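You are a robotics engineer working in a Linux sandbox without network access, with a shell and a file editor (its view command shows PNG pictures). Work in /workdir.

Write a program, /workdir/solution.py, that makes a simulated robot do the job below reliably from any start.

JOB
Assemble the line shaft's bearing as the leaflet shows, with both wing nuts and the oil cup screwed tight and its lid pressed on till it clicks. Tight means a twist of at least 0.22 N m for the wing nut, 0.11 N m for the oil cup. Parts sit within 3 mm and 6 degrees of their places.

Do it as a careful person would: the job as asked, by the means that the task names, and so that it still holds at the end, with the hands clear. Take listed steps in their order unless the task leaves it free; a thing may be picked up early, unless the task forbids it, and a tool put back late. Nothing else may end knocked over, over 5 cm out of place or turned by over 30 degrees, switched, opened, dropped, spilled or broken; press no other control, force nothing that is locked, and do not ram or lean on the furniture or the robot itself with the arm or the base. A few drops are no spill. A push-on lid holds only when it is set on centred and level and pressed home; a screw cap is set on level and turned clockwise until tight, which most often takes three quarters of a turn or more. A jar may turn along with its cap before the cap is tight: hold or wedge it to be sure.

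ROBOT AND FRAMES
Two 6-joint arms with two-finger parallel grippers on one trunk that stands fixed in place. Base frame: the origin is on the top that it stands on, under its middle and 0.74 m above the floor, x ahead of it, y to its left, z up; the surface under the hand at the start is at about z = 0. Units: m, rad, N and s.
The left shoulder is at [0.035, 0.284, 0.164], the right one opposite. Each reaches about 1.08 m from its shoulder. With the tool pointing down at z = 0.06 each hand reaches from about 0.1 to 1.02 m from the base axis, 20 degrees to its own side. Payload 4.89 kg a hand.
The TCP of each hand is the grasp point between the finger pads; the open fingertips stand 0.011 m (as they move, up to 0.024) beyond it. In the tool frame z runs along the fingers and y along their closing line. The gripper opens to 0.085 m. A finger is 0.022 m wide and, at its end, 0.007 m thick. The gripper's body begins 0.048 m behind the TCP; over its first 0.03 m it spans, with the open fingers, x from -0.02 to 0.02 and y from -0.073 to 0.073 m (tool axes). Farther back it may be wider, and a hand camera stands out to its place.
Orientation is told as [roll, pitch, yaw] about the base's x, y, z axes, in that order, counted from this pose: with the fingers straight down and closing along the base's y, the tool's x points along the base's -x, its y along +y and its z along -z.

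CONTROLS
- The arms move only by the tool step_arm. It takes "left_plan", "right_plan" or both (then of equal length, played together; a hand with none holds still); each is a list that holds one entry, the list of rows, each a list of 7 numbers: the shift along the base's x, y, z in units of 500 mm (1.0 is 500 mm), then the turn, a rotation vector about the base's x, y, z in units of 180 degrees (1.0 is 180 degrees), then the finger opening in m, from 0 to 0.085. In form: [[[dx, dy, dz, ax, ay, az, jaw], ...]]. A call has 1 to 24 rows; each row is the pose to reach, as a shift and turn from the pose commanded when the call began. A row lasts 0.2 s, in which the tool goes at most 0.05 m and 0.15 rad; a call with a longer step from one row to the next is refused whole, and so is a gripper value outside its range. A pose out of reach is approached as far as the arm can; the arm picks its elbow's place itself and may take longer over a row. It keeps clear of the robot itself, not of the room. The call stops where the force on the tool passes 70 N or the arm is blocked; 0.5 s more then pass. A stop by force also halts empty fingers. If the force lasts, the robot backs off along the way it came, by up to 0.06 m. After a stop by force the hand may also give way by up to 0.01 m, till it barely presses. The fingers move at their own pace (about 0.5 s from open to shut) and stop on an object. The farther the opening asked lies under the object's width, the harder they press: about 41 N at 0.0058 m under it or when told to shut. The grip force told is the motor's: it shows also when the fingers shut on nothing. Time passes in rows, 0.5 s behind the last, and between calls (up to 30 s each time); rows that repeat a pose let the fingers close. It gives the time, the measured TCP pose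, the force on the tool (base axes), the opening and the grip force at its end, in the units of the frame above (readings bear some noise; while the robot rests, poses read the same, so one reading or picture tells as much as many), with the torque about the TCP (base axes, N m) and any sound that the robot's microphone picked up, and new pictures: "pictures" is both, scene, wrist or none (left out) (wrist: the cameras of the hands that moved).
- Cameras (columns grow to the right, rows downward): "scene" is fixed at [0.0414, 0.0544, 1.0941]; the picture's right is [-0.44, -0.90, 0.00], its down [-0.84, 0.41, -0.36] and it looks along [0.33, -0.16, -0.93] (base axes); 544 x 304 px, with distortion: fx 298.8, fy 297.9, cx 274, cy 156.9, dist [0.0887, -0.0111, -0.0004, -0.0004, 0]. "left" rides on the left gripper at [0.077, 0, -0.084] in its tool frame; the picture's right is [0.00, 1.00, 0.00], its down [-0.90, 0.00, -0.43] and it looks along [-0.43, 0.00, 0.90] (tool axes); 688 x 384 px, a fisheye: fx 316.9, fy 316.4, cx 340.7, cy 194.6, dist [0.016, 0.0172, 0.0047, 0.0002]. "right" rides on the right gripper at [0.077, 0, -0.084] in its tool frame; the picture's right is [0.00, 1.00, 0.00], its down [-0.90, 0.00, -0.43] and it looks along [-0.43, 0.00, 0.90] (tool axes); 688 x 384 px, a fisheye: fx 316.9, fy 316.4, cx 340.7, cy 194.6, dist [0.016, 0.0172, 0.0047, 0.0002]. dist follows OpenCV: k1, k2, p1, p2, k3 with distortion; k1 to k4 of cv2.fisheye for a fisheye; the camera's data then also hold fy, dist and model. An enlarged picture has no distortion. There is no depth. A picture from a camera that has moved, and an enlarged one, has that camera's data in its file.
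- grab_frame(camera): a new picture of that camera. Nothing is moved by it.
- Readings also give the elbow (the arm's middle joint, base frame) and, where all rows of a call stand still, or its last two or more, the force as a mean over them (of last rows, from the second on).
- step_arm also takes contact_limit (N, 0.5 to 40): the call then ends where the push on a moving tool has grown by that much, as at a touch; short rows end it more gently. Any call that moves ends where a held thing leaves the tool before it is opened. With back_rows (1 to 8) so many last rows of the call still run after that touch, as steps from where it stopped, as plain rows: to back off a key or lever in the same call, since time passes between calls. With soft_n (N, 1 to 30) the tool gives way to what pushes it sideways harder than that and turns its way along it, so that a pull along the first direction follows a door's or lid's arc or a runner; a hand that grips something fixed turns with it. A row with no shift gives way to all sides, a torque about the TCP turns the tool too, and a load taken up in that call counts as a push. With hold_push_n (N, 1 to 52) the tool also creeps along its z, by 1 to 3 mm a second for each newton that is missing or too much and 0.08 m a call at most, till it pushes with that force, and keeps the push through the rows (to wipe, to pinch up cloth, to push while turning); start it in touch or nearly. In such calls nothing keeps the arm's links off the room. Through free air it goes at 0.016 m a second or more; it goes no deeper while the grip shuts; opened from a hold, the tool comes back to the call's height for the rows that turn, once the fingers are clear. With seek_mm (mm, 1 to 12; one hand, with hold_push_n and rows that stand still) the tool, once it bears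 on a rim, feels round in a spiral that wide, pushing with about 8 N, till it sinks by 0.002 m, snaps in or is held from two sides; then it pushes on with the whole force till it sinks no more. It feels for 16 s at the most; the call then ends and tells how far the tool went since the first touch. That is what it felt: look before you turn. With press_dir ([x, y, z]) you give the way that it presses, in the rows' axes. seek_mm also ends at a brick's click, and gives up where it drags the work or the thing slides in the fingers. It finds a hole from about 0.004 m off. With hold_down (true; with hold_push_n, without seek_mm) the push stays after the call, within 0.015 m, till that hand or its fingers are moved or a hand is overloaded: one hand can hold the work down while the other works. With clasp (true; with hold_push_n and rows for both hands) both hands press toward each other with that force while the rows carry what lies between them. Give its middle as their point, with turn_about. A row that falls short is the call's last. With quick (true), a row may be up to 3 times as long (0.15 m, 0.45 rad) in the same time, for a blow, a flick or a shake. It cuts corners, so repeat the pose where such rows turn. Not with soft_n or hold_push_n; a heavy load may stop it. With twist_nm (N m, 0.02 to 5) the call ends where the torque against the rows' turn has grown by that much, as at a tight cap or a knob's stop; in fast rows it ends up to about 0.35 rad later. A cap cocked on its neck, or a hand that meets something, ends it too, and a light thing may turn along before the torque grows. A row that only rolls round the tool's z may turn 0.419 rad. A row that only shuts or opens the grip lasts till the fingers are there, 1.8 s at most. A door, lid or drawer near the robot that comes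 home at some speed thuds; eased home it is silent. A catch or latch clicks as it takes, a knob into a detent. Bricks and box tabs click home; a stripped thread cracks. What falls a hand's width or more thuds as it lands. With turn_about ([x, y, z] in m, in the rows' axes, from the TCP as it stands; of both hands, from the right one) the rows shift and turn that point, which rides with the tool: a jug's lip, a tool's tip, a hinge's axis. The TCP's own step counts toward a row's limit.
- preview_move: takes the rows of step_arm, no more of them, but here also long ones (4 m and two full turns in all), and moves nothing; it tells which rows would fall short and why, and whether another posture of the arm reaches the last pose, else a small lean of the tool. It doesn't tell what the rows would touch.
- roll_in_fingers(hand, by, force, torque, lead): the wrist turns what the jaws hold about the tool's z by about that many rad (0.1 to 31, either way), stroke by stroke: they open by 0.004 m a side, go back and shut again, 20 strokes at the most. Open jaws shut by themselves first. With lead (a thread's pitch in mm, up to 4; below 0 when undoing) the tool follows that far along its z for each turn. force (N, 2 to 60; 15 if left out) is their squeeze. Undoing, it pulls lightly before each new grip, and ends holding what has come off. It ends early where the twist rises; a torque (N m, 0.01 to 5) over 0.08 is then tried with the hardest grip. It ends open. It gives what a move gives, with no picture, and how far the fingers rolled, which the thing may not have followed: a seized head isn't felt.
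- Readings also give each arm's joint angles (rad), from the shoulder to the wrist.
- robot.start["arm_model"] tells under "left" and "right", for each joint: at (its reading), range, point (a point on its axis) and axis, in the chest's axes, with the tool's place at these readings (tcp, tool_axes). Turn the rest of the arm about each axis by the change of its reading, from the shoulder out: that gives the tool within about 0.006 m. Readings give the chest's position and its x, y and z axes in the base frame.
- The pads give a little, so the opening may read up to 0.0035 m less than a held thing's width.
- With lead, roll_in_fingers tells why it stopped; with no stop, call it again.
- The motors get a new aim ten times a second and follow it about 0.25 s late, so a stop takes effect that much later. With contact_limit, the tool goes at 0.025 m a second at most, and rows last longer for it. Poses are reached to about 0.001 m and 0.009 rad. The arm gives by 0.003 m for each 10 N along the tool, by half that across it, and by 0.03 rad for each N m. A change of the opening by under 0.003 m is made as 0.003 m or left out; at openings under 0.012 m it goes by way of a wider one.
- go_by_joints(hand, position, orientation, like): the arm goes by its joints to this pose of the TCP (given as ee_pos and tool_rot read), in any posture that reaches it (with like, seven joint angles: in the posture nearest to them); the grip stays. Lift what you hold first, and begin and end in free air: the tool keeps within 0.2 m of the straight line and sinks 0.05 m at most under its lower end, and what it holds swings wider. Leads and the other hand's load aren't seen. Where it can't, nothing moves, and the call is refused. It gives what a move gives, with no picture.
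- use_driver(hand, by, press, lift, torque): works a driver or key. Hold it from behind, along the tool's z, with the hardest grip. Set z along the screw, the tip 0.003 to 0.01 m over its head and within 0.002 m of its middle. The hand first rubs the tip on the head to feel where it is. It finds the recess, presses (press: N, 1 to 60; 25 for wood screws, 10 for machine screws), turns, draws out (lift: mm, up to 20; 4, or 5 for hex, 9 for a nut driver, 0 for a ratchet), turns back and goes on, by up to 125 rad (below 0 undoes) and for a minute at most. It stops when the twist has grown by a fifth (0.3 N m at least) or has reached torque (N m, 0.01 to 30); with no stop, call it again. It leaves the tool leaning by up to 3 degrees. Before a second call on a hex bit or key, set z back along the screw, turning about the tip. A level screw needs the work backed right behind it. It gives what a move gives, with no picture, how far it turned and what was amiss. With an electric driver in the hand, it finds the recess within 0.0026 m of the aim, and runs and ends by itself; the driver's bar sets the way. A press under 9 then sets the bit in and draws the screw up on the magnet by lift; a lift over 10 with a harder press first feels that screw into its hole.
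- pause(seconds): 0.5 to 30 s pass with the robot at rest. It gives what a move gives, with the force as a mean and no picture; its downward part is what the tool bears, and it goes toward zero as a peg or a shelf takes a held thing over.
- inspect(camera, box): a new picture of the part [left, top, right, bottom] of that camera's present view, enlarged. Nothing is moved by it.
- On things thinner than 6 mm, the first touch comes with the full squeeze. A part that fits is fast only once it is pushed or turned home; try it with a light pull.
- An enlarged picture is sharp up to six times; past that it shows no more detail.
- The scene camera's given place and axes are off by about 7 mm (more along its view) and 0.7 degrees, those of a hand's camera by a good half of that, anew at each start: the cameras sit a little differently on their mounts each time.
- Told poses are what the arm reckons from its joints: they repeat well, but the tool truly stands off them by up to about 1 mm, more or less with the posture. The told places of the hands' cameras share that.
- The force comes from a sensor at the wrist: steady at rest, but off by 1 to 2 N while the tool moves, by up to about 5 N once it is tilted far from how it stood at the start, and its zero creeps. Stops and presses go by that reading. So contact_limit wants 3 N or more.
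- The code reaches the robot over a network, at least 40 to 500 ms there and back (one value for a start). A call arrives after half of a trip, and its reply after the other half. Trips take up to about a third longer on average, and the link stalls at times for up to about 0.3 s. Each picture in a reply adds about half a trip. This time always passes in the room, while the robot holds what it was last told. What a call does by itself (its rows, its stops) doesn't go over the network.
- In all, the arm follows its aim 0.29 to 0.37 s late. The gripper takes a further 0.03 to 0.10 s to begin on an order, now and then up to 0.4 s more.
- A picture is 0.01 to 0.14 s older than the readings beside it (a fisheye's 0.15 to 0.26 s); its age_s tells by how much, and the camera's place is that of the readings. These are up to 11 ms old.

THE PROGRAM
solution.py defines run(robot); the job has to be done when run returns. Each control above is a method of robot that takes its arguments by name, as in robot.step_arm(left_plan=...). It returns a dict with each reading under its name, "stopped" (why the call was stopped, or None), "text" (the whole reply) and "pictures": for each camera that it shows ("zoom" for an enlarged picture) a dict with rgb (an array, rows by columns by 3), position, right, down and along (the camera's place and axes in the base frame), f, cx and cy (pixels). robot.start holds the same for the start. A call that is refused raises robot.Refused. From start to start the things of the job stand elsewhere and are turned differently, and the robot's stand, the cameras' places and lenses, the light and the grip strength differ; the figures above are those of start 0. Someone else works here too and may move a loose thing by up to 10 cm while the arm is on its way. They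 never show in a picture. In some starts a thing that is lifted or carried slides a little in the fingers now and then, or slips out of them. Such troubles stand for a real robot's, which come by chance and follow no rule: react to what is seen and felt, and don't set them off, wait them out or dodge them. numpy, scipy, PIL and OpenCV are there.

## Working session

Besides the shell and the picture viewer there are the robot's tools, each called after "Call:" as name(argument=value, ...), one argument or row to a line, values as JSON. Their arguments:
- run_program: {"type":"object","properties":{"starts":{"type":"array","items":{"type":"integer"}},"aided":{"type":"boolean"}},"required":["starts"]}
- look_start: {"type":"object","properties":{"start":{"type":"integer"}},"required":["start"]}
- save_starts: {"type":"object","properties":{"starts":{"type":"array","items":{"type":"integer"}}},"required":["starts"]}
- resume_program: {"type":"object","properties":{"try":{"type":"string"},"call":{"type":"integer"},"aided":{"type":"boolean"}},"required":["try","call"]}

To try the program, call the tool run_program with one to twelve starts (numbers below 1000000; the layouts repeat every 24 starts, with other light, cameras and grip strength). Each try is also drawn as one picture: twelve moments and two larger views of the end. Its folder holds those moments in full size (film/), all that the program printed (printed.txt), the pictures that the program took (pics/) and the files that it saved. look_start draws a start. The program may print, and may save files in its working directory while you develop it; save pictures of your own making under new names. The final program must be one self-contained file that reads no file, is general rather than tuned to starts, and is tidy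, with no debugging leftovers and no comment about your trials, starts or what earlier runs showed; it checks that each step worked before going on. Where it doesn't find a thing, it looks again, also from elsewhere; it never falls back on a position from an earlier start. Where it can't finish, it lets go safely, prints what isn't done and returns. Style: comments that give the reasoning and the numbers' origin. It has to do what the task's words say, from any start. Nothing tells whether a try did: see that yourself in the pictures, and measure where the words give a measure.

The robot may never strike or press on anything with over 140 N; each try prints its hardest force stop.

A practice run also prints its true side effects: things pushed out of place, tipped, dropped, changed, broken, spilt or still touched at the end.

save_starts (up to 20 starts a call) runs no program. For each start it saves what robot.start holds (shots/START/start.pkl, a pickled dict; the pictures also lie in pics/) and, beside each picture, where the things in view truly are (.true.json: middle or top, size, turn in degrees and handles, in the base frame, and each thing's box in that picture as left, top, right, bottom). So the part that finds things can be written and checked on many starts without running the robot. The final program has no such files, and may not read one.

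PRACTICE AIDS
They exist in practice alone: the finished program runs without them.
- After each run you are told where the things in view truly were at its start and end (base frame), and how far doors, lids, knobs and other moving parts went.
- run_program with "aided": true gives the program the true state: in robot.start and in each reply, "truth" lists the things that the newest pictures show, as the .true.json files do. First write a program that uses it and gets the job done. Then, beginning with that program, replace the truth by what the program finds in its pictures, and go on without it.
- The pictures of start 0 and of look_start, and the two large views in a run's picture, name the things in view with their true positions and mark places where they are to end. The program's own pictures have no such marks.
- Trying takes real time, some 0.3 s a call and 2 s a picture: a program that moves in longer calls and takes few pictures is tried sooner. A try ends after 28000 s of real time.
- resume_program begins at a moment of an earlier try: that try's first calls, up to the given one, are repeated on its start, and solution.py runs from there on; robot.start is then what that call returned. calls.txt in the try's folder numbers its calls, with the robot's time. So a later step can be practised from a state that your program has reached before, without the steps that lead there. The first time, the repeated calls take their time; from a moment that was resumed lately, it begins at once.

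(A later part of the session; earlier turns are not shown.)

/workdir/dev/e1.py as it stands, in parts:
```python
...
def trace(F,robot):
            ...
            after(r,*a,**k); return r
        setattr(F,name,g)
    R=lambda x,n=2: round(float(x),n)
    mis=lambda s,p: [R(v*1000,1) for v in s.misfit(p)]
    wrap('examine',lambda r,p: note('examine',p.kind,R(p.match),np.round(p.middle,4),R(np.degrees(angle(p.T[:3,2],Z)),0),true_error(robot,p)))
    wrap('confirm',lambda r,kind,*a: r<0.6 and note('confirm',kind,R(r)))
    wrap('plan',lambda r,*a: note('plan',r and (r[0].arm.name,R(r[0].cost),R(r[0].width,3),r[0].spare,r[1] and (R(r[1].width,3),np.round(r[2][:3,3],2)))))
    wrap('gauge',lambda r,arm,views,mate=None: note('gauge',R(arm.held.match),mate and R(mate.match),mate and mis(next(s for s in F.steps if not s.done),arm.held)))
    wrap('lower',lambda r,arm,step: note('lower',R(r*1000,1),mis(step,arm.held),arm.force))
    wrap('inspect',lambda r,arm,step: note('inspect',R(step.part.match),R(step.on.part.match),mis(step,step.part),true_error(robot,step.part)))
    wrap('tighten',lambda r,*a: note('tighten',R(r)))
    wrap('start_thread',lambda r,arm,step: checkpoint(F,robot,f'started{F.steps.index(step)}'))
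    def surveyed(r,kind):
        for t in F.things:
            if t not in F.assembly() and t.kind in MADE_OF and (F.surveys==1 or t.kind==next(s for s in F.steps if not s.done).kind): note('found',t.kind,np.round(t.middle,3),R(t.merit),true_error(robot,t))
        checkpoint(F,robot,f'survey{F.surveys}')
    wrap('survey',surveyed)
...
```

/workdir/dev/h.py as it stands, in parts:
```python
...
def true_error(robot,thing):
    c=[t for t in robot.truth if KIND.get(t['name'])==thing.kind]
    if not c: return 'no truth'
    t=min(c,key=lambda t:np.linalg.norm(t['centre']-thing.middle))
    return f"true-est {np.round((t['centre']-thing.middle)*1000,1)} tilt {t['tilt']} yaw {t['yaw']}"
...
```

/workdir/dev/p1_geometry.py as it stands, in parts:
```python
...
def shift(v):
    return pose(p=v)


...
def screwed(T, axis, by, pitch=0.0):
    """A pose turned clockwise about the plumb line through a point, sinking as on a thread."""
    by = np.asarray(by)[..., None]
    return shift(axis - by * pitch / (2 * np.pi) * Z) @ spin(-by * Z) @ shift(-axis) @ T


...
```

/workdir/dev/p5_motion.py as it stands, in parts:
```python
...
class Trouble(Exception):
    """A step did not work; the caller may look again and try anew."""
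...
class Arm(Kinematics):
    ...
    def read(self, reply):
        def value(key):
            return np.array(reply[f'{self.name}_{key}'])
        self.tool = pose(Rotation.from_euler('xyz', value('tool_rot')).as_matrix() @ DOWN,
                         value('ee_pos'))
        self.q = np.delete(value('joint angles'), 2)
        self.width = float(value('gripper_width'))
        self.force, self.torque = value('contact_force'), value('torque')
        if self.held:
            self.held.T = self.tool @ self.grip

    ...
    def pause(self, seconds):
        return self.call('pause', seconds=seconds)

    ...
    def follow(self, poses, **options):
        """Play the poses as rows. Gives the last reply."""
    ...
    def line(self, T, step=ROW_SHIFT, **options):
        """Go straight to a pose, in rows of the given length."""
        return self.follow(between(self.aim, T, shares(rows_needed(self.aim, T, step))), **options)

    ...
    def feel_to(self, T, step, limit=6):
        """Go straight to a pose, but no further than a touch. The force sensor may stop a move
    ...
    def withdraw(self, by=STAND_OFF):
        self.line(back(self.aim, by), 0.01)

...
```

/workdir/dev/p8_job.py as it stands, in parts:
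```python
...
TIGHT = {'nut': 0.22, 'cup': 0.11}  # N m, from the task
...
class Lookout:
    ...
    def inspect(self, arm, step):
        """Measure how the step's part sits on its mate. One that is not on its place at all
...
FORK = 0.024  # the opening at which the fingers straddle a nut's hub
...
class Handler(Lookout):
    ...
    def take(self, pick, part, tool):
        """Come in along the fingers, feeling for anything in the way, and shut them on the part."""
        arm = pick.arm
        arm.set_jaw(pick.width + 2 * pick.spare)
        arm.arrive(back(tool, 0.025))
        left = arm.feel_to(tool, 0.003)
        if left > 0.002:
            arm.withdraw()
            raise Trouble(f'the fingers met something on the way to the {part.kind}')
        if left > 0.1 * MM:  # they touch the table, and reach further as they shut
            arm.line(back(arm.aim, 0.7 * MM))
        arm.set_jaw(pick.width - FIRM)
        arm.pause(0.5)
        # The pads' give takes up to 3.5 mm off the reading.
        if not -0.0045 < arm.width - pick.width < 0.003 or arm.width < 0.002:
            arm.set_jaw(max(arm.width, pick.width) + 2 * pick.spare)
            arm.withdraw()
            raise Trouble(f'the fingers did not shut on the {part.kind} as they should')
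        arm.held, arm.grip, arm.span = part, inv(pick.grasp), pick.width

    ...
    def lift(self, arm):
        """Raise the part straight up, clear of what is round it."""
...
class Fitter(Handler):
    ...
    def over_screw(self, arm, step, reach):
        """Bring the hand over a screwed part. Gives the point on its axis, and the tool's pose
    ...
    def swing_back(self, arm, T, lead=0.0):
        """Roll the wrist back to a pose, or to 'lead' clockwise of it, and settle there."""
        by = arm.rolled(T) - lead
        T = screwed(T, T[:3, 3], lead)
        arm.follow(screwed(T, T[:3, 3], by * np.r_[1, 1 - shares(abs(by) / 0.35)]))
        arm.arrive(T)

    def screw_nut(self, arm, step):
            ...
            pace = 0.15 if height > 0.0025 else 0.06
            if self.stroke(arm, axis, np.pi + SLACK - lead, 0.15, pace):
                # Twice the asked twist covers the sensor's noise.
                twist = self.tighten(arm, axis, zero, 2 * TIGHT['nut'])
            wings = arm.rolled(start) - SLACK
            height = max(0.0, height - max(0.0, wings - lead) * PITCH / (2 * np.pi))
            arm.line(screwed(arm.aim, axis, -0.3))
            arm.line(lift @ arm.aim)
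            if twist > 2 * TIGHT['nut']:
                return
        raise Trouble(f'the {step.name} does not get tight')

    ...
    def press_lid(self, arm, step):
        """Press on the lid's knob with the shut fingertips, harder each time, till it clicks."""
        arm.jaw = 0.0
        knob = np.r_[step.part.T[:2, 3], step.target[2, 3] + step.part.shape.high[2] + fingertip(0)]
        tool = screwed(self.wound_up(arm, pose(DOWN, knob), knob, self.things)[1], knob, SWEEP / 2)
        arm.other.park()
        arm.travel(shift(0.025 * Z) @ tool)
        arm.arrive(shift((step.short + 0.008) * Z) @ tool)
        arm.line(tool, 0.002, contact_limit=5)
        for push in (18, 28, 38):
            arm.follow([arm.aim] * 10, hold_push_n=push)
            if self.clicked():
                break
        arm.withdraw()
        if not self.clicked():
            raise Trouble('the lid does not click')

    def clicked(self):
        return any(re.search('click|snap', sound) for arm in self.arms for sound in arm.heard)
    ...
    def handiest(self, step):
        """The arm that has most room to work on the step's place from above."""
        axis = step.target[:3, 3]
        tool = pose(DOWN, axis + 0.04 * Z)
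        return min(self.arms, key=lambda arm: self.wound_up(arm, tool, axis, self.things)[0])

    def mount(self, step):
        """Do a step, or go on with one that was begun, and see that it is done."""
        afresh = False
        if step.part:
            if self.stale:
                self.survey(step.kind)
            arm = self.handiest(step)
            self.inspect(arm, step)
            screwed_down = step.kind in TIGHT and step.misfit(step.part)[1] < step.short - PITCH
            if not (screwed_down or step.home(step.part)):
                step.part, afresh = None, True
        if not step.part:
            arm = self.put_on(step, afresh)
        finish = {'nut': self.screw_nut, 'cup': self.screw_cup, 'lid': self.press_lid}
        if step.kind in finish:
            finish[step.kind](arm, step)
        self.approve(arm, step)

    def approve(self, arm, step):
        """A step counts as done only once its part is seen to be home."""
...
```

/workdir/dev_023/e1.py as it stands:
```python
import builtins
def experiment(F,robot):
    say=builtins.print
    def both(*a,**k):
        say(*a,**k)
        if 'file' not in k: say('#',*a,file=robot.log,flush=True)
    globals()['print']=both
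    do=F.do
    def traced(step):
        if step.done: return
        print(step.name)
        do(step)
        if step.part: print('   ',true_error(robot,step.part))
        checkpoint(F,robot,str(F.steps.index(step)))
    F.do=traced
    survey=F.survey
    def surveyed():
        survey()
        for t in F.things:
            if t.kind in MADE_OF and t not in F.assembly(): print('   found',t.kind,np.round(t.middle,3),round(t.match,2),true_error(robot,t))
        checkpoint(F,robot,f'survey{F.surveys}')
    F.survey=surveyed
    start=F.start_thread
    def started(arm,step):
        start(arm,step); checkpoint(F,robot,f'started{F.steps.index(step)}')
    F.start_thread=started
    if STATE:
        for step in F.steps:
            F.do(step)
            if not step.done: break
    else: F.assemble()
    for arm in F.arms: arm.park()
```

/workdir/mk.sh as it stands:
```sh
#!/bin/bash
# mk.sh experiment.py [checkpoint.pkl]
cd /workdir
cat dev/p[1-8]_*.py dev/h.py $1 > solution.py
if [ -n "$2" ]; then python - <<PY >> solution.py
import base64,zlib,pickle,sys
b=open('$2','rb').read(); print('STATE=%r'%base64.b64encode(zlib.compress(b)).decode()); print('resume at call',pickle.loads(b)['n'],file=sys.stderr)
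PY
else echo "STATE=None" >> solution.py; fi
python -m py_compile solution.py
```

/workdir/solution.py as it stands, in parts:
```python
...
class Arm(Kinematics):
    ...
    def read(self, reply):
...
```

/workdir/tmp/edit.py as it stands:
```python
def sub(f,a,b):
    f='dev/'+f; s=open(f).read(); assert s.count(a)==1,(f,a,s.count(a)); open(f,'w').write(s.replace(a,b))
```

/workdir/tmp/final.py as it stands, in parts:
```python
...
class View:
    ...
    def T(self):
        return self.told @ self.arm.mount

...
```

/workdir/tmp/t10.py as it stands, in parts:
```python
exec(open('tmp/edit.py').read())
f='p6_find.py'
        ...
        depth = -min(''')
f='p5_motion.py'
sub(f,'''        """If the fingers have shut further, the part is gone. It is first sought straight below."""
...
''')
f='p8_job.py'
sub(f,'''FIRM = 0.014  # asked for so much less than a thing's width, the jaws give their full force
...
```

Call:
resume_program(
  try="032_start127",
  call=717,
  aided=true,
)

```text
start 127: the program ran to its end; ended at 3419 s after 887 calls; force stops 0; side effects: none; picture: runs/033_start127/film.png
truly, at the start (base frame, m): bearing pedestal middle [0.235, 0.095, 0.05], turned -164.0 degrees; half brass middle [0.443, 0.36, 0.018], turned 54.0 degrees; half brass middle [0.365, 0.337, 0.023], turned 90.0 degrees; collared shaft middle [0.243, 0.285, 0.028], turned 170.0 degrees; boxwood spacer middle [0.306, 0.36, 0.016], turned -13.0 degrees; boxwood spacer middle [0.106, 0.26, 0.006], turned 86.0 degrees; iron yoke middle [0.237, -0.139, 0.028], turned 1.0 degrees; wing nut middle [0.392, -0.158, 0.019], turned 98.0 degrees; wing nut middle [0.407, -0.33, 0.01], turned 92.0 degrees; oil cup middle [0.397, -0.086, 0.018],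 turned 94.0 degrees; oil cup lid middle [0.369, -0.248, 0.022], turned -177.0 degrees; bearing leaflet middle [0.581, 0.056, 0.133], turned -87.0 degrees; left bearing board middle [0.33, 0.335, 0.015], turned -90.0 degrees; right bearing board middle [0.337, -0.215, 0.01], turned -85.0 degrees
truly, at the end (base frame, m): bearing pedestal middle [0.235, 0.095, 0.05], turned -164.0 degrees; half brass middle [0.235, 0.095, 0.053], turned -164.0 degrees; half brass middle [0.235, 0.095, 0.078], turned -163.0 degrees; collared shaft middle [0.235, 0.095, 0.065], turned -164.0 degrees; boxwood spacer middle [0.178, 0.078, 0.072], turned 151.0 degrees; boxwood spacer middle [0.293, 0.111, 0.072], turned 105.0 degrees; iron yoke middle [0.235, 0.095, 0.097], turned -164.0 degrees; wing nut middle [0.177, 0.078, 0.102], turned -131.0 degrees; wing nut middle [0.292, 0.112, 0.102], turned -118.0 degrees; oil cup middle [0.235, 0.095, 0.13], turned -21.0 degrees; oil cup lid middle [0.235, 0.095, 0.155], turned -161.0 degrees; new carrot seed tin middle [0.42, -0.68, 0.141], turned -74.0 degrees; stone dish middle [0.23, -0.7, 0.146], turned -14.0 degrees; left bearing board middle [0.329, 0.336, 0.015], turned -90.0 degrees; right bearing board middle [0.337, -0.215, 0.01], turned -85.0 degrees; cabbage seed drawer middle [0.372, -0.735, -0.037], slid to 0.0 (shut 0.0, open 0.195)
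truly, parts that move: cabbage seed drawer slides from 0 (shut) to 195 (open) mm: 0 at the start, 0 to 0 on the way, 0 at the end
UNDONE []
peak MB 569 real 2539 sim 3418.7 pictures 130
```

```bash
cd /workdir; grep '^#' runs/033_start127/log.txt | grep -v 'found\|checkpoint\|gauge\|confirm' | sed 's/true-est.*//' | cut -c2-120 | head -70; awk '/plan None/{c++} c==1' runs/033_start127/log.txt | sed 's/ M\[[^]]*\]//g' | cut -c1-170 | head -22
```

```text
    ==== upper half brass
    examine brass 0.0 [0.1047 0.064  0.0351] 90.0 
 upper half brass: the brass is not where it was
    examine brass 0.8 [0.517  0.2846 0.014 ] 4.0 
    inspect 0.72 0.75 [0.5, 0.1, 8.0] 
    plan None
 upper half brass: the brass lay where it could not be taken for mounting
    examine brass 0.79 [0.4194 0.0203 0.0122] 1.0 
    inspect 0.69 0.76 [0.3, -0.2, 6.5] 
    plan ('left', 1.63, 0.052, 0.003, (0.038, array([0.37, 0.21, 0.26])))
    lower 0.0 [0.2, 0.0, 13.0] [-2.7  0.2  2. ]
    inspect 0.82 0.76 [0.1, 0.2, 8.8] 
    ==== first spacer
    examine spacer 0.84 [0.3059 0.3605 0.0171] 0.0 
    plan ('left', 1.91, 0.026, 0.006, None)
    lower -0.4 [0.7, -0.4, 3.9] [ 0.9 -1.6  1.6]
    inspect 0.76 0.69 [0.4, 0.8, 16.4] 
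    ==== second spacer
    examine spacer 0.82 [0.1056 0.2598 0.0065] 1.0 
    plan ('left', 2.19, 0.026, 0.006, None)
    lower -0.2 [0.8, -0.2, 3.2] [ 1.8 -4.2  3.2]
    inspect 0.83 0.7 [0.9, 0.8, 13.5] 
    ==== yoke
    examine yoke 0.81 [ 0.2358 -0.1394  0.0265] 6.0 
    plan ('right', 0.42, 0.027, 0.006, None)
    lower -0.3 [0.6, -0.3, 5.6] [-2.5  0.9 -3.4]
    inspect 0.83 0.68 [0.7, -0.5, 6.9] 
    ==== first wing nut
    examine nut 0.75 [ 0.3909 -0.1576  0.0194] 95.0 
    plan None
 first wing nut: the nut lay where it could not be taken for mounting
    examine nut 0.78 [ 0.3036 -0.2012  0.017 ] 112.0 
    plan ('right', 1.58, 0.044, 0.003, (0.018, array([0.44, 0.09, 0.13])))
    lower 0.1 [0.6, 9.4, 8.7] [ 1.7 -2.   1.9]
    tighten 0.46
    inspect 0.71 0.74 [1.0, 0.1, 14.9] 
    ==== second wing nut
    examine nut 0.73 [ 0.4067 -0.3293  0.0093] 92.0 
    plan None
 second wing nut: the nut lay where it could not be taken for mounting
    examine nut 0.78 [ 0.3037 -0.1978  0.0168] 112.0 
    plan ('right', 1.59, 0.044, 0.003, (0.018, array([ 0.44, -0.11,  0.13])))
    lower -0.0 [0.7, 9.3, 1.9] [ 1.2 -1.3  2.1]
    tighten 0.56
    inspect 0.7 0.75 [0.4, 0.7, 13.0] 
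    ==== oil cup
    examine cup 0.76 [ 0.3909 -0.0852  0.0144] 90.0 
    plan ('right', 0.36, 0.03, 0.006, (0.03, array([0.44, 0.09, 0.12])))
    lower -0.7 [0.5, 3.5, 11.6] [ 0.9 -1.7  2.1]
    tighten 0.25
    inspect 0.78 0.85 [0.3, 0.3, 17.0] 
    ==== lid
    examine lid 0.87 [ 0.3683 -0.2478  0.022 ] 0.0 
    plan ('right', 0.64, 0.014, 0.006, None)
    lower -1.4 [0.0, 1.8, 5.0] [-2.  -0.8  0.6]
    inspect 0.84 0.84 [0.2, 0.3, 10.7] 
 UNDONE []
 peak MB 569
 real 2539 sim 3418.7 pictures 130
#    plan None
786 t1872.6 step_arm left_plan=17 | [0.5164 0.3046 0.0912] F[1.9 0.  1.6] w0.0848 g0.0
787 t1874.2 pause seconds=1.0 | [0.5162 0.3043 0.0913] F[1.9 0.4 2. ] w0.0848 g0.1 | [ 0.3293 -0.4993  0.3293] F[-2.   0.3 -0.2] w0.0851 g0.1
788 inspect left
789 t1876.2 step_arm left_plan=2 | [0.5162 0.3043 0.0913] F[2.  0.3 2. ] w0.0499 g0.1
790 t1877.6 step_arm left_plan=3 | [0.517  0.2976 0.0671] F[1.3 0.1 1.9] w0.0499 g0.1
791 t1878.7 step_arm left_plan=2 | [0.5169 0.2976 0.0672] F[ 1.3 -0.2  2.1] w0.0499 g0.1
792 t1881.3 step_arm left_plan=9 contact_limit=6 | [0.5166 0.2916 0.0428] F[ 1.7 -0.9  2.3] w0.0499 g0.1
793 t1882.6 step_arm left_plan=2 | [0.5167 0.2917 0.0429] F[ 2.  -0.3  2.7] w0.0381 g38.9
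794 t1883.7 pause seconds=0.5 | [0.5167 0.2917 0.0429] F[ 2.  -0.3  2.6] w0.0381 g39.1 | [ 0.3293 -0.4992  0.3293] F[-2.2  0.3  0. ] w0.0851 g0.1
795 t1886.1 step_arm left_plan=8 contact_limit=14 | [0.5145 0.3293 0.0453] F[ 2.1 -0.5  0.3] w0.0381 g39.2
796 t1888.4 step_arm left_plan=8 contact_limit=14 | [0.5146 0.3293 0.0856] F[ 2.2 -0.4  0.2] w0.0381 g39.1
797 t1892.8 step_arm left_plan=13 | [0.4195 0.0276 0.0732] F[2.1 0.5 0.1] w0.0381 g38.7
798 t1896.0 step_arm left_plan=11 contact_limit=5 | [0.4196 0.0274 0.0429] F[1.6 0.  0.5] w0.0381 g38.9 ["stopped in row 11 (left hand): the force on the tool changed by 
799 t1897.3 step_arm left_plan=2 | [0.4196 0.0274 0.043 ] F[ 1.7 -0.4  2.3] w0.0504 g0.0
800 t1899.0 step_arm left_plan=5 | [0.4193 0.0398 0.0912] F[ 1.9 -0.5  0.5] w0.0504 g0.1
# upper half brass: the brass lay where it could not be taken for mounting
801 t1903.7 step_arm left_plan=19 | [0.4127 0.0758 0.3859] F[ 1.8 -1.6  0.1] w0.0851 g0.0
802 t1905.3 pause seconds=1.0 | [0.4128 0.0756 0.3857] F[ 1.7 -1.5  0.1] w0.0851 g0.1 | [ 0.3293 -0.4992  0.3293] F[-2.4  0.5 -0.2] w0.0851 g0.1
803 inspect left
804 t1907.8 step_arm left_plan=7 | [0.4743 0.0203 0.1325] F[ 2.9 -1.2  0.6] w0.0851 g0.1
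805 t1909.4 pause seconds=1.0 | [0.4744 0.0204 0.1328] F[ 3.2 -1.2  0.6] w0.0851 g0.0 | [ 0.3293 -0.4993  0.3293] F[-2.2  0.7 -0.1] w0.0851 g0.0
```

```bash
cd /workdir; rm -rf dev_bak_033; cp -r dev dev_bak_033; cat dev/p[1-9]_*.py > solution.py; python - <<'EOF'
import ast,collections,re,builtins
src=open('/workdir/solution.py').read(); t=ast.parse(src)
loads=collections.Counter(); attrs=collections.Counter(); defs=set(); setattrs=set()
for x in ast.walk(t):
    if isinstance(x,ast.Name):
        if isinstance(x.ctx,ast.Load): loads[x.id]+=1
        else: defs.add(x.id)
    elif isinstance(x,ast.Attribute):
        if isinstance(x.ctx,ast.Load): attrs[x.attr]+=1
        else: setattrs.add(x.attr)
    elif isinstance(x,(ast.FunctionDef,ast.ClassDef)): defs.add(x.name)
    elif isinstance(x,ast.alias): defs.add(x.asname or x.name)
    elif isinstance(x,ast.arg): defs.add(x.arg)
    elif isinstance(x,ast.ExceptHandler) and x.name: defs.add(x.name)
print('unused',[d for d in defs if not loads[d] and not attrs[d]])
print('undefined',[n for n in loads if n not in defs and not hasattr(builtins,n)])
print('attrs set never read',[a for a in setattrs if not attrs[a]])
for f in ast.walk(t):
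    if isinstance(f,ast.FunctionDef):
        st={x.id for x in ast.walk(f) if isinstance(x,ast.Name) and not isinstance(x.ctx,ast.Load)}|{a.arg for a in f.args.args}
        ld={x.id for x in ast.walk(f) if isinstance(x,ast.Name) and isinstance(x.ctx,ast.Load)}
        if st-ld-{'_','self'}: print(f.name,st-ld-{'_','self'})
print(len(src.split('\n')),'lines')
EOF
grep -n 'open(\|truth\|pickle\|print(\|import ' solution.py; grep -n -i 'trial\|earlier run\|start [0-9]\|debug\|TODO' solution.py; grep -n -B3 -A1 '^# ---' solution.py | head -60; grep -n ' $' solution.py | head
```

```text
unused ['_']
undefined []
attrs set never read ['force']
2555 lines
16:import collections
17:import contextlib
18:import functools
19:import itertools
20:import operator
21:import re
23:import cv2
24:import numpy as np
25:from numpy.lib.stride_tricks import sliding_window_view
26:from scipy import ndimage
27:from scipy.sparse import csgraph
28:from scipy.spatial.transform import Rotation
2530:                print(f'{step.name}: {trouble}')
2532:                print(f'{step.name}: {error}')
2554:    print(f'Not done: {undone}.' if undone else 'The bearing is assembled.')
32-first = operator.itemgetter(0)
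33-
34-
35:# ------------------------------------------------------------------ geometry
36-
--
148-    return heading(k * np.pi * (3 - 5 ** 0.5)) * np.sqrt(1 - z * z)[:, None] + z[:, None] * Z
149-
150-
151:# -------------------------------------------------------------------- shapes
152-
--
418-    }
419-
420-
421:# ---------------------------------------------------------------------- arms
422-
--
584-        return least
585-
586-
587:# ------------------------------------------------------- pictures and fitting
588-
--
771-            arm.mount = arm.mount @ pose(turn(d[:3]), d[3:])
772-
773-
774:# ----------------------------------------------------------- room and motion
775-
--
1153-                and distance_from(tall, sight).min() > 0.006)
1154-
1155-
1156:# ------------------------------------------------------------ finding things
1157-
--
1447-    return False
1448-
1449-
1450:# ----------------------------------------------------------- choosing a grasp
1451-
--
1677-    return np.inf, None
1678-
1679-
1680:# ------------------------------------------------------------------ the steps
1681-
--
1739-TIGHT = {'nut': 0.22, 'cup': 0.11}  # N m, from the task
1740-
1741-
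1742:# ------------------------------------------------------------------- looking
1743-
--
1991-            raise Trouble(f'the {step.name} is not on its place')
1992-
1993-
1994:# ------------------------------------------------------------------- handling
1995-
--
```

```bash
cd /workdir; cat > tmp/t11.py <<'EOF'
exec(open('tmp/edit.py').read())
sub('p5_motion.py',"        self.force, self.torque = value('contact_force'), value('torque')\n","        self.torque = value('torque')\n")
sub('e1.py',",mis(step,arm.held),arm.force))",",mis(step,arm.held)))")
f='p8_job.py'
sub(f,'''            if twist > 2 * TIGHT['nut']:
                return
''','''            if twist > 2 * TIGHT['nut']:
                return f'tightened with {twist:.2f} N m'
''')
sub(f,'''                arm.withdraw()
                return
''','''                arm.withdraw()
                return f'tightened with {twist:.2f} N m'
''')
sub(f,'''            raise Trouble('the lid does not click')
''','''            raise Trouble('the lid does not click')
        return 'clicked home'
''')
sub(f,'''        if step.kind in finish:
            finish[step.kind](arm, step)
        self.approve(arm, step)
''','''        result = finish[step.kind](arm, step) if step.kind in finish else 'in place'
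        self.approve(arm, step)
        print(f'{step.name}: {result}')
''')
EOF
python tmp/t11.py; tail -3 runs/033_start127/log.txt | cut -c1-200; grep checkpoint runs/033_start127/log.txt | tail -3; tail -2 runs/033_start127/calls.txt | cut -c1-200
```

```text
# UNDONE []
# peak MB 569
# real 2539 sim 3418.7 pictures 130
# checkpoint started8 at call 1489, t 3204, real 2154
# checkpoint 8 at call 1555, t 3332, real 2418
# checkpoint 9 at call 1603, t 3414, real 2534
1603 3413.9 s inspect
1604 3418.7 s step_arm
```

```bash
cd /workdir; cat > tmp/e_tight.py <<'EOF'
def experiment(F,robot):
    for step in F.steps[6:8]:
        arm=F.handiest(step); F.inspect(arm,step); nut=step.part
        print(step.name,'before:',true_error(robot,nut))
        arm.jaw=FORK; lift=shift(0.024*Z)
        axis,start=F.over_screw(arm,step,0.006)
        wings=np.arctan2(start[1,0],start[0,0])-np.arctan2(nut.T[1,0],nut.T[0,0])
        lead=max(0.0,(wings+0.3)%np.pi-0.3)
        F.swing_back(arm,lift@start,lead); arm.feel_to(screwed(start,axis,lead),0.004,5)
        arm.pause(0.5); zero=arm.torque[2]; out=[]
        arm.line(screwed(arm.aim,axis,0.3))
        for k in range(90):
            arm.follow([screwed(arm.aim,axis,0.012)]*4); out.append(round(float(arm.torque[2]-zero),2))
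            if out[-1]>0.25: break
        print('twist per 0.012 rad:',out[-12:])
        arm.line(screwed(arm.aim,axis,-0.3)); arm.line(lift@arm.aim); arm.withdraw()
        F.inspect(arm,step); print(step.name,'after:',true_error(robot,nut))
EOF
./mk.sh tmp/e_tight.py runs/033_start127/cp_9.pkl
```

```text
resume at call 1603
```

Call:
resume_program(
  try="033_start127",
  call=1603,
  aided=true,
)

```text
start 127: the program ran to its end; ended at 3436 s after 12 calls; force stops 0; side effects: pb brass low was dropped, not set down; pb cup was dropped, not set down; pb brass top was dropped, not set down; picture: runs/034_start127/film.png
truly, at the start (base frame, m): bearing pedestal middle [0.235, 0.095, 0.05], turned -164.0 degrees; half brass middle [0.443, 0.36, 0.018], turned 54.0 degrees; half brass middle [0.365, 0.337, 0.023], turned 90.0 degrees; collared shaft middle [0.243, 0.285, 0.028], turned 170.0 degrees; boxwood spacer middle [0.306, 0.36, 0.016], turned -13.0 degrees; boxwood spacer middle [0.106, 0.26, 0.006], turned 86.0 degrees; iron yoke middle [0.237, -0.139, 0.028], turned 1.0 degrees; wing nut middle [0.392, -0.158, 0.019], turned 98.0 degrees; wing nut middle [0.407, -0.33, 0.01], turned 92.0 degrees; oil cup middle [0.397, -0.086, 0.018], turned 94.0 degrees; oil cup lid middle [0.369, -0.248, 0.022], turned -177.0 degrees; bearing leaflet middle [0.581, 0.056, 0.133], turned -87.0 degrees; left bearing board middle [0.33, 0.335, 0.015], turned -90.0 degrees; right bearing board middle [0.337, -0.215, 0.01], turned -85.0 degrees
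truly, at the end (base frame, m): bearing pedestal middle [0.234, 0.095, 0.05], turned -164.0 degrees; half brass middle [0.235, 0.095, 0.053], turned -164.0 degrees; half brass middle [0.234, 0.096, 0.078], turned -164.0 degrees; collared shaft middle [0.234, 0.095, 0.065], turned -164.0 degrees; boxwood spacer middle [0.178, 0.078, 0.072], turned 162.0 degrees; boxwood spacer middle [0.3, 0.064, 0.036], turned -37.0 degrees; iron yoke middle [0.237, -0.139, 0.028], turned 1.0 degrees; wing nut middle [0.362, -0.016, 0.007], turned 110.0 degrees; wing nut middle [0.447, -0.113, 0.013], turned -147.0 degrees; oil cup middle [0.394, 0.091, 0.015], turned 54.0 degrees; oil cup lid middle [0.236, 0.095, 0.096], turned -151.0 degrees; new carrot seed tin middle [0.42, -0.68, 0.141], turned -74.0 degrees; left bearing board middle [0.329, 0.336, 0.015], turned -90.0 degrees; stone dish middle [0.23, -0.7, 0.146], turned -14.0 degrees; bearing leaflet middle [0.582, 0.056, 0.133], turned -86.0 degrees; right bearing board middle [0.337, -0.215, 0.01], turned -85.0 degrees
truly, parts that move: cabbage seed drawer slides from 0 (shut) to 195 (open) mm: 0 at the start, 0 to 0 on the way, 0 at the end
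Traceback (most recent call last):
  File "solution.py", line 2604, in run
    try: experiment(F,robot)
         ~~~~~~~~~~^^^^^^^^^
  File "solution.py", line 2610, in experiment
    arm=F.handiest(step); F.inspect(arm,step); nut=step.part
                          ~~~~~~~~~^^^^^^^^^^
  File "solution.py", line 1991, in inspect
    raise Trouble(f'the {step.name} is not on its place')
<run_path>.Trouble: the first wing nut is not on its place
peak MB 239 real 25 sim 3435.5 pictures 2
```

```bash
cd /workdir; (cat dev/e1.py; sed 's/^def experiment(F,robot):/def experiment(F,robot):\n    trace(F,robot); entire(F,robot); F.stale=False/; s/print(step.name,.before:./print(step.name,"before"/; s/print(step.name,.after:./print(step.name,"after"/; s/rad:/rad/' tmp/e_tight.py) > tmp/e.py; ./mk.sh tmp/e.py
```

```text
(no output)
```

Call:
run_program(
  starts=[128,130],
  aided=true,
)

```text
start 128: the program ran to its end; ended at 2122 s after 1099 calls; force stops 0; side effects: none; picture: runs/035_start128/film.png
truly, at the start (base frame, m): bearing pedestal middle [0.261, -0.081, 0.05], turned 163.0 degrees; half brass middle [0.399, 0.35, 0.018], turned 43.0 degrees; half brass middle [0.365, 0.237, 0.023], turned 90.0 degrees; collared shaft middle [0.228, 0.111, 0.023], turned -34.0 degrees; boxwood spacer middle [0.304, 0.126, 0.016], turned 98.0 degrees; boxwood spacer middle [0.237, 0.283, 0.016], turned 82.0 degrees; iron yoke middle [0.286, -0.301, 0.03], turned -87.0 degrees; wing nut middle [0.355, -0.27, 0.017], turned 138.0 degrees; wing nut middle [0.218, -0.237, 0.009], turned -147.0 degrees; oil cup middle [0.418, -0.411, 0.025], turned -57.0 degrees; oil cup lid middle [0.224, -0.296, 0.015], turned 119.0 degrees; bearing leaflet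 middle [0.563, -0.1, 0.133], turned -90.0 degrees; new carrot seed tin middle [0.42, -0.78, 0.141], turned -74.0 degrees; left bearing board middle [0.33, 0.235, 0.015], turned -90.0 degrees
truly, at the end (base frame, m): bearing pedestal middle [0.261, -0.081, 0.05], turned 163.0 degrees; half brass middle [0.261, -0.081, 0.053], turned 163.0 degrees; half brass middle [0.261, -0.081, 0.078], turned -17.0 degrees; collared shaft middle [0.261, -0.081, 0.065], turned -17.0 degrees; boxwood spacer middle [0.318, -0.099, 0.072], turned -14.0 degrees; boxwood spacer middle [0.204, -0.063, 0.072], turned -177.0 degrees; iron yoke middle [0.262, -0.08, 0.097], turned -17.0 degrees; wing nut middle [0.204, -0.063, 0.102], turned -149.0 degrees; wing nut middle [0.318, -0.098, 0.102], turned -139.0 degrees; oil cup middle [0.262, -0.08, 0.13], turned -130.0 degrees; oil cup lid middle [0.262, -0.08, 0.155], turned 130.0 degrees; new carrot seed tin middle [0.42, -0.78, 0.141], turned -74.0 degrees; stone dish middle [0.23, -0.8, 0.146], turned -14.0 degrees; right bearing board middle [0.336, -0.309, 0.01], turned -87.0 degrees; left bearing board middle [0.33, 0.235, 0.015], turned -90.0 degrees; bearing leaflet middle [0.563, -0.1, 0.133], turned -90.0 degrees
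truly, parts that move: cabbage seed drawer slides from 0 (shut) to 195 (open) mm: 0 at the start, 0 to 0 on the way, 0 at the end
UNDONE []
first wing nut before true-est [ 0.2  0.5 -0.9] tilt 0 yaw -136.0
twist per 0.012 rad [0.01, 0.01, 0.0, -0.01, 0.01, 0.01, 0.07, 0.1, 0.19, 0.15, 0.19, 0.95]
first wing nut after true-est [ 0.3  0.1 -0.7] tilt 0 yaw -139.0
second wing nut before true-est [ 1.5  0.3 -0.7] tilt 0 yaw -141.0
twist per 0.012 rad [0.17, -0.02, -0.01, -0.01, -0.02, 0.0, 0.06, 0.09, 0.04, 0.15, 0.21, 0.77]
second wing nut after true-est [ 1.2  0.1 -1.3] tilt 0 yaw -149.0
peak MB 576 real 2716 sim 2121.3 pictures 167

start 130: the program ran to its end; ended at 1943 s after 994 calls; force stops 0; side effects: none; picture: runs/035_start130/film.png
truly, at the start (base frame, m): bearing pedestal middle [0.2, -0.001, 0.05], turned 167.0 degrees; half brass middle [0.34, 0.382, 0.019], turned 170.0 degrees; half brass middle [0.315, 0.287, 0.023], turned 90.0 degrees; collared shaft middle [0.234, 0.171, 0.023], turned -47.0 degrees; boxwood spacer middle [0.227, 0.39, 0.016], turned 2.0 degrees; boxwood spacer middle [0.159, 0.291, 0.006], turned 18.0 degrees; iron yoke middle [0.222, -0.362, 0.03], turned -41.0 degrees; wing nut middle [0.279, -0.212, 0.017], turned -71.0 degrees; wing nut middle [0.361, -0.15, 0.012], turned 178.0 degrees; oil cup middle [0.337, -0.403, 0.014], turned -128.0 degrees; oil cup lid middle [0.353, -0.26, 0.023], turned -73.0 degrees; bearing leaflet middle [0.535, -0.024, 0.133], turned -99.0 degrees; left bearing board middle [0.28, 0.285, 0.015], turned -90.0 degrees; lantern leaflet middle [0.891, 0.27, 0.133], turned 90.0 degrees
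truly, at the end (base frame, m): bearing pedestal middle [0.2, -0.001, 0.05], turned 167.0 degrees; half brass middle [0.199, -0.001, 0.053], turned -13.0 degrees; half brass middle [0.2, -0.001, 0.078], turned -13.0 degrees; collared shaft middle [0.2, -0.001, 0.065], turned 167.0 degrees; boxwood spacer middle [0.258, -0.015, 0.072], turned 105.0 degrees; boxwood spacer middle [0.142, 0.012, 0.072], turned 138.0 degrees; iron yoke middle [0.2, 0.0, 0.097], turned 167.0 degrees; wing nut middle [0.258, -0.015, 0.102], turned -137.0 degrees; wing nut middle [0.141, 0.013, 0.102], turned 33.0 degrees; oil cup middle [0.2, 0.0, 0.13], turned -77.0 degrees; oil cup lid middle [0.2, 0.0, 0.155], turned -143.0 degrees; new carrot seed tin middle [0.37, -0.73, 0.141], turned -74.0 degrees; stone dish middle [0.18, -0.75, 0.146], turned -14.0 degrees; left bearing board middle [0.28, 0.285, 0.015], turned -90.0 degrees; right bearing board middle [0.279, -0.264, 0.01], turned -90.0 degrees; bearing leaflet middle [0.535, -0.024, 0.133], turned -99.0 degrees
truly, parts that move: cabbage seed drawer slides from 0 (shut) to 195 (open) mm: 0 at the start, 0 to 0 on the way, 0 at the end
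UNDONE []
first wing nut before true-est [ 0.3 -0.9 -0.5] tilt 0 yaw -126.0
twist per 0.012 rad [0.07, 0.08, 0.09, 0.07, 0.08, 0.13, 0.19, 0.25, 0.13, 0.15, 0.06, 0.33]
first wing nut after true-est [ 0.2 -0.3 -0.6] tilt 0 yaw -137.0
second wing nut before true-est [-0.1  0.3 -0.2] tilt 0 yaw 44.0
twist per 0.012 rad [-0.01, -0.01, 0.02, 0.08, 0.13, 0.2, 0.01, 0.03, 0.1, 0.16, 0.21, 0.29]
second wing nut after true-est [-0.6 -0.5 -0.3] tilt 0 yaw 33.0
peak MB 568 real 2319 sim 1942.5 pictures 133
```

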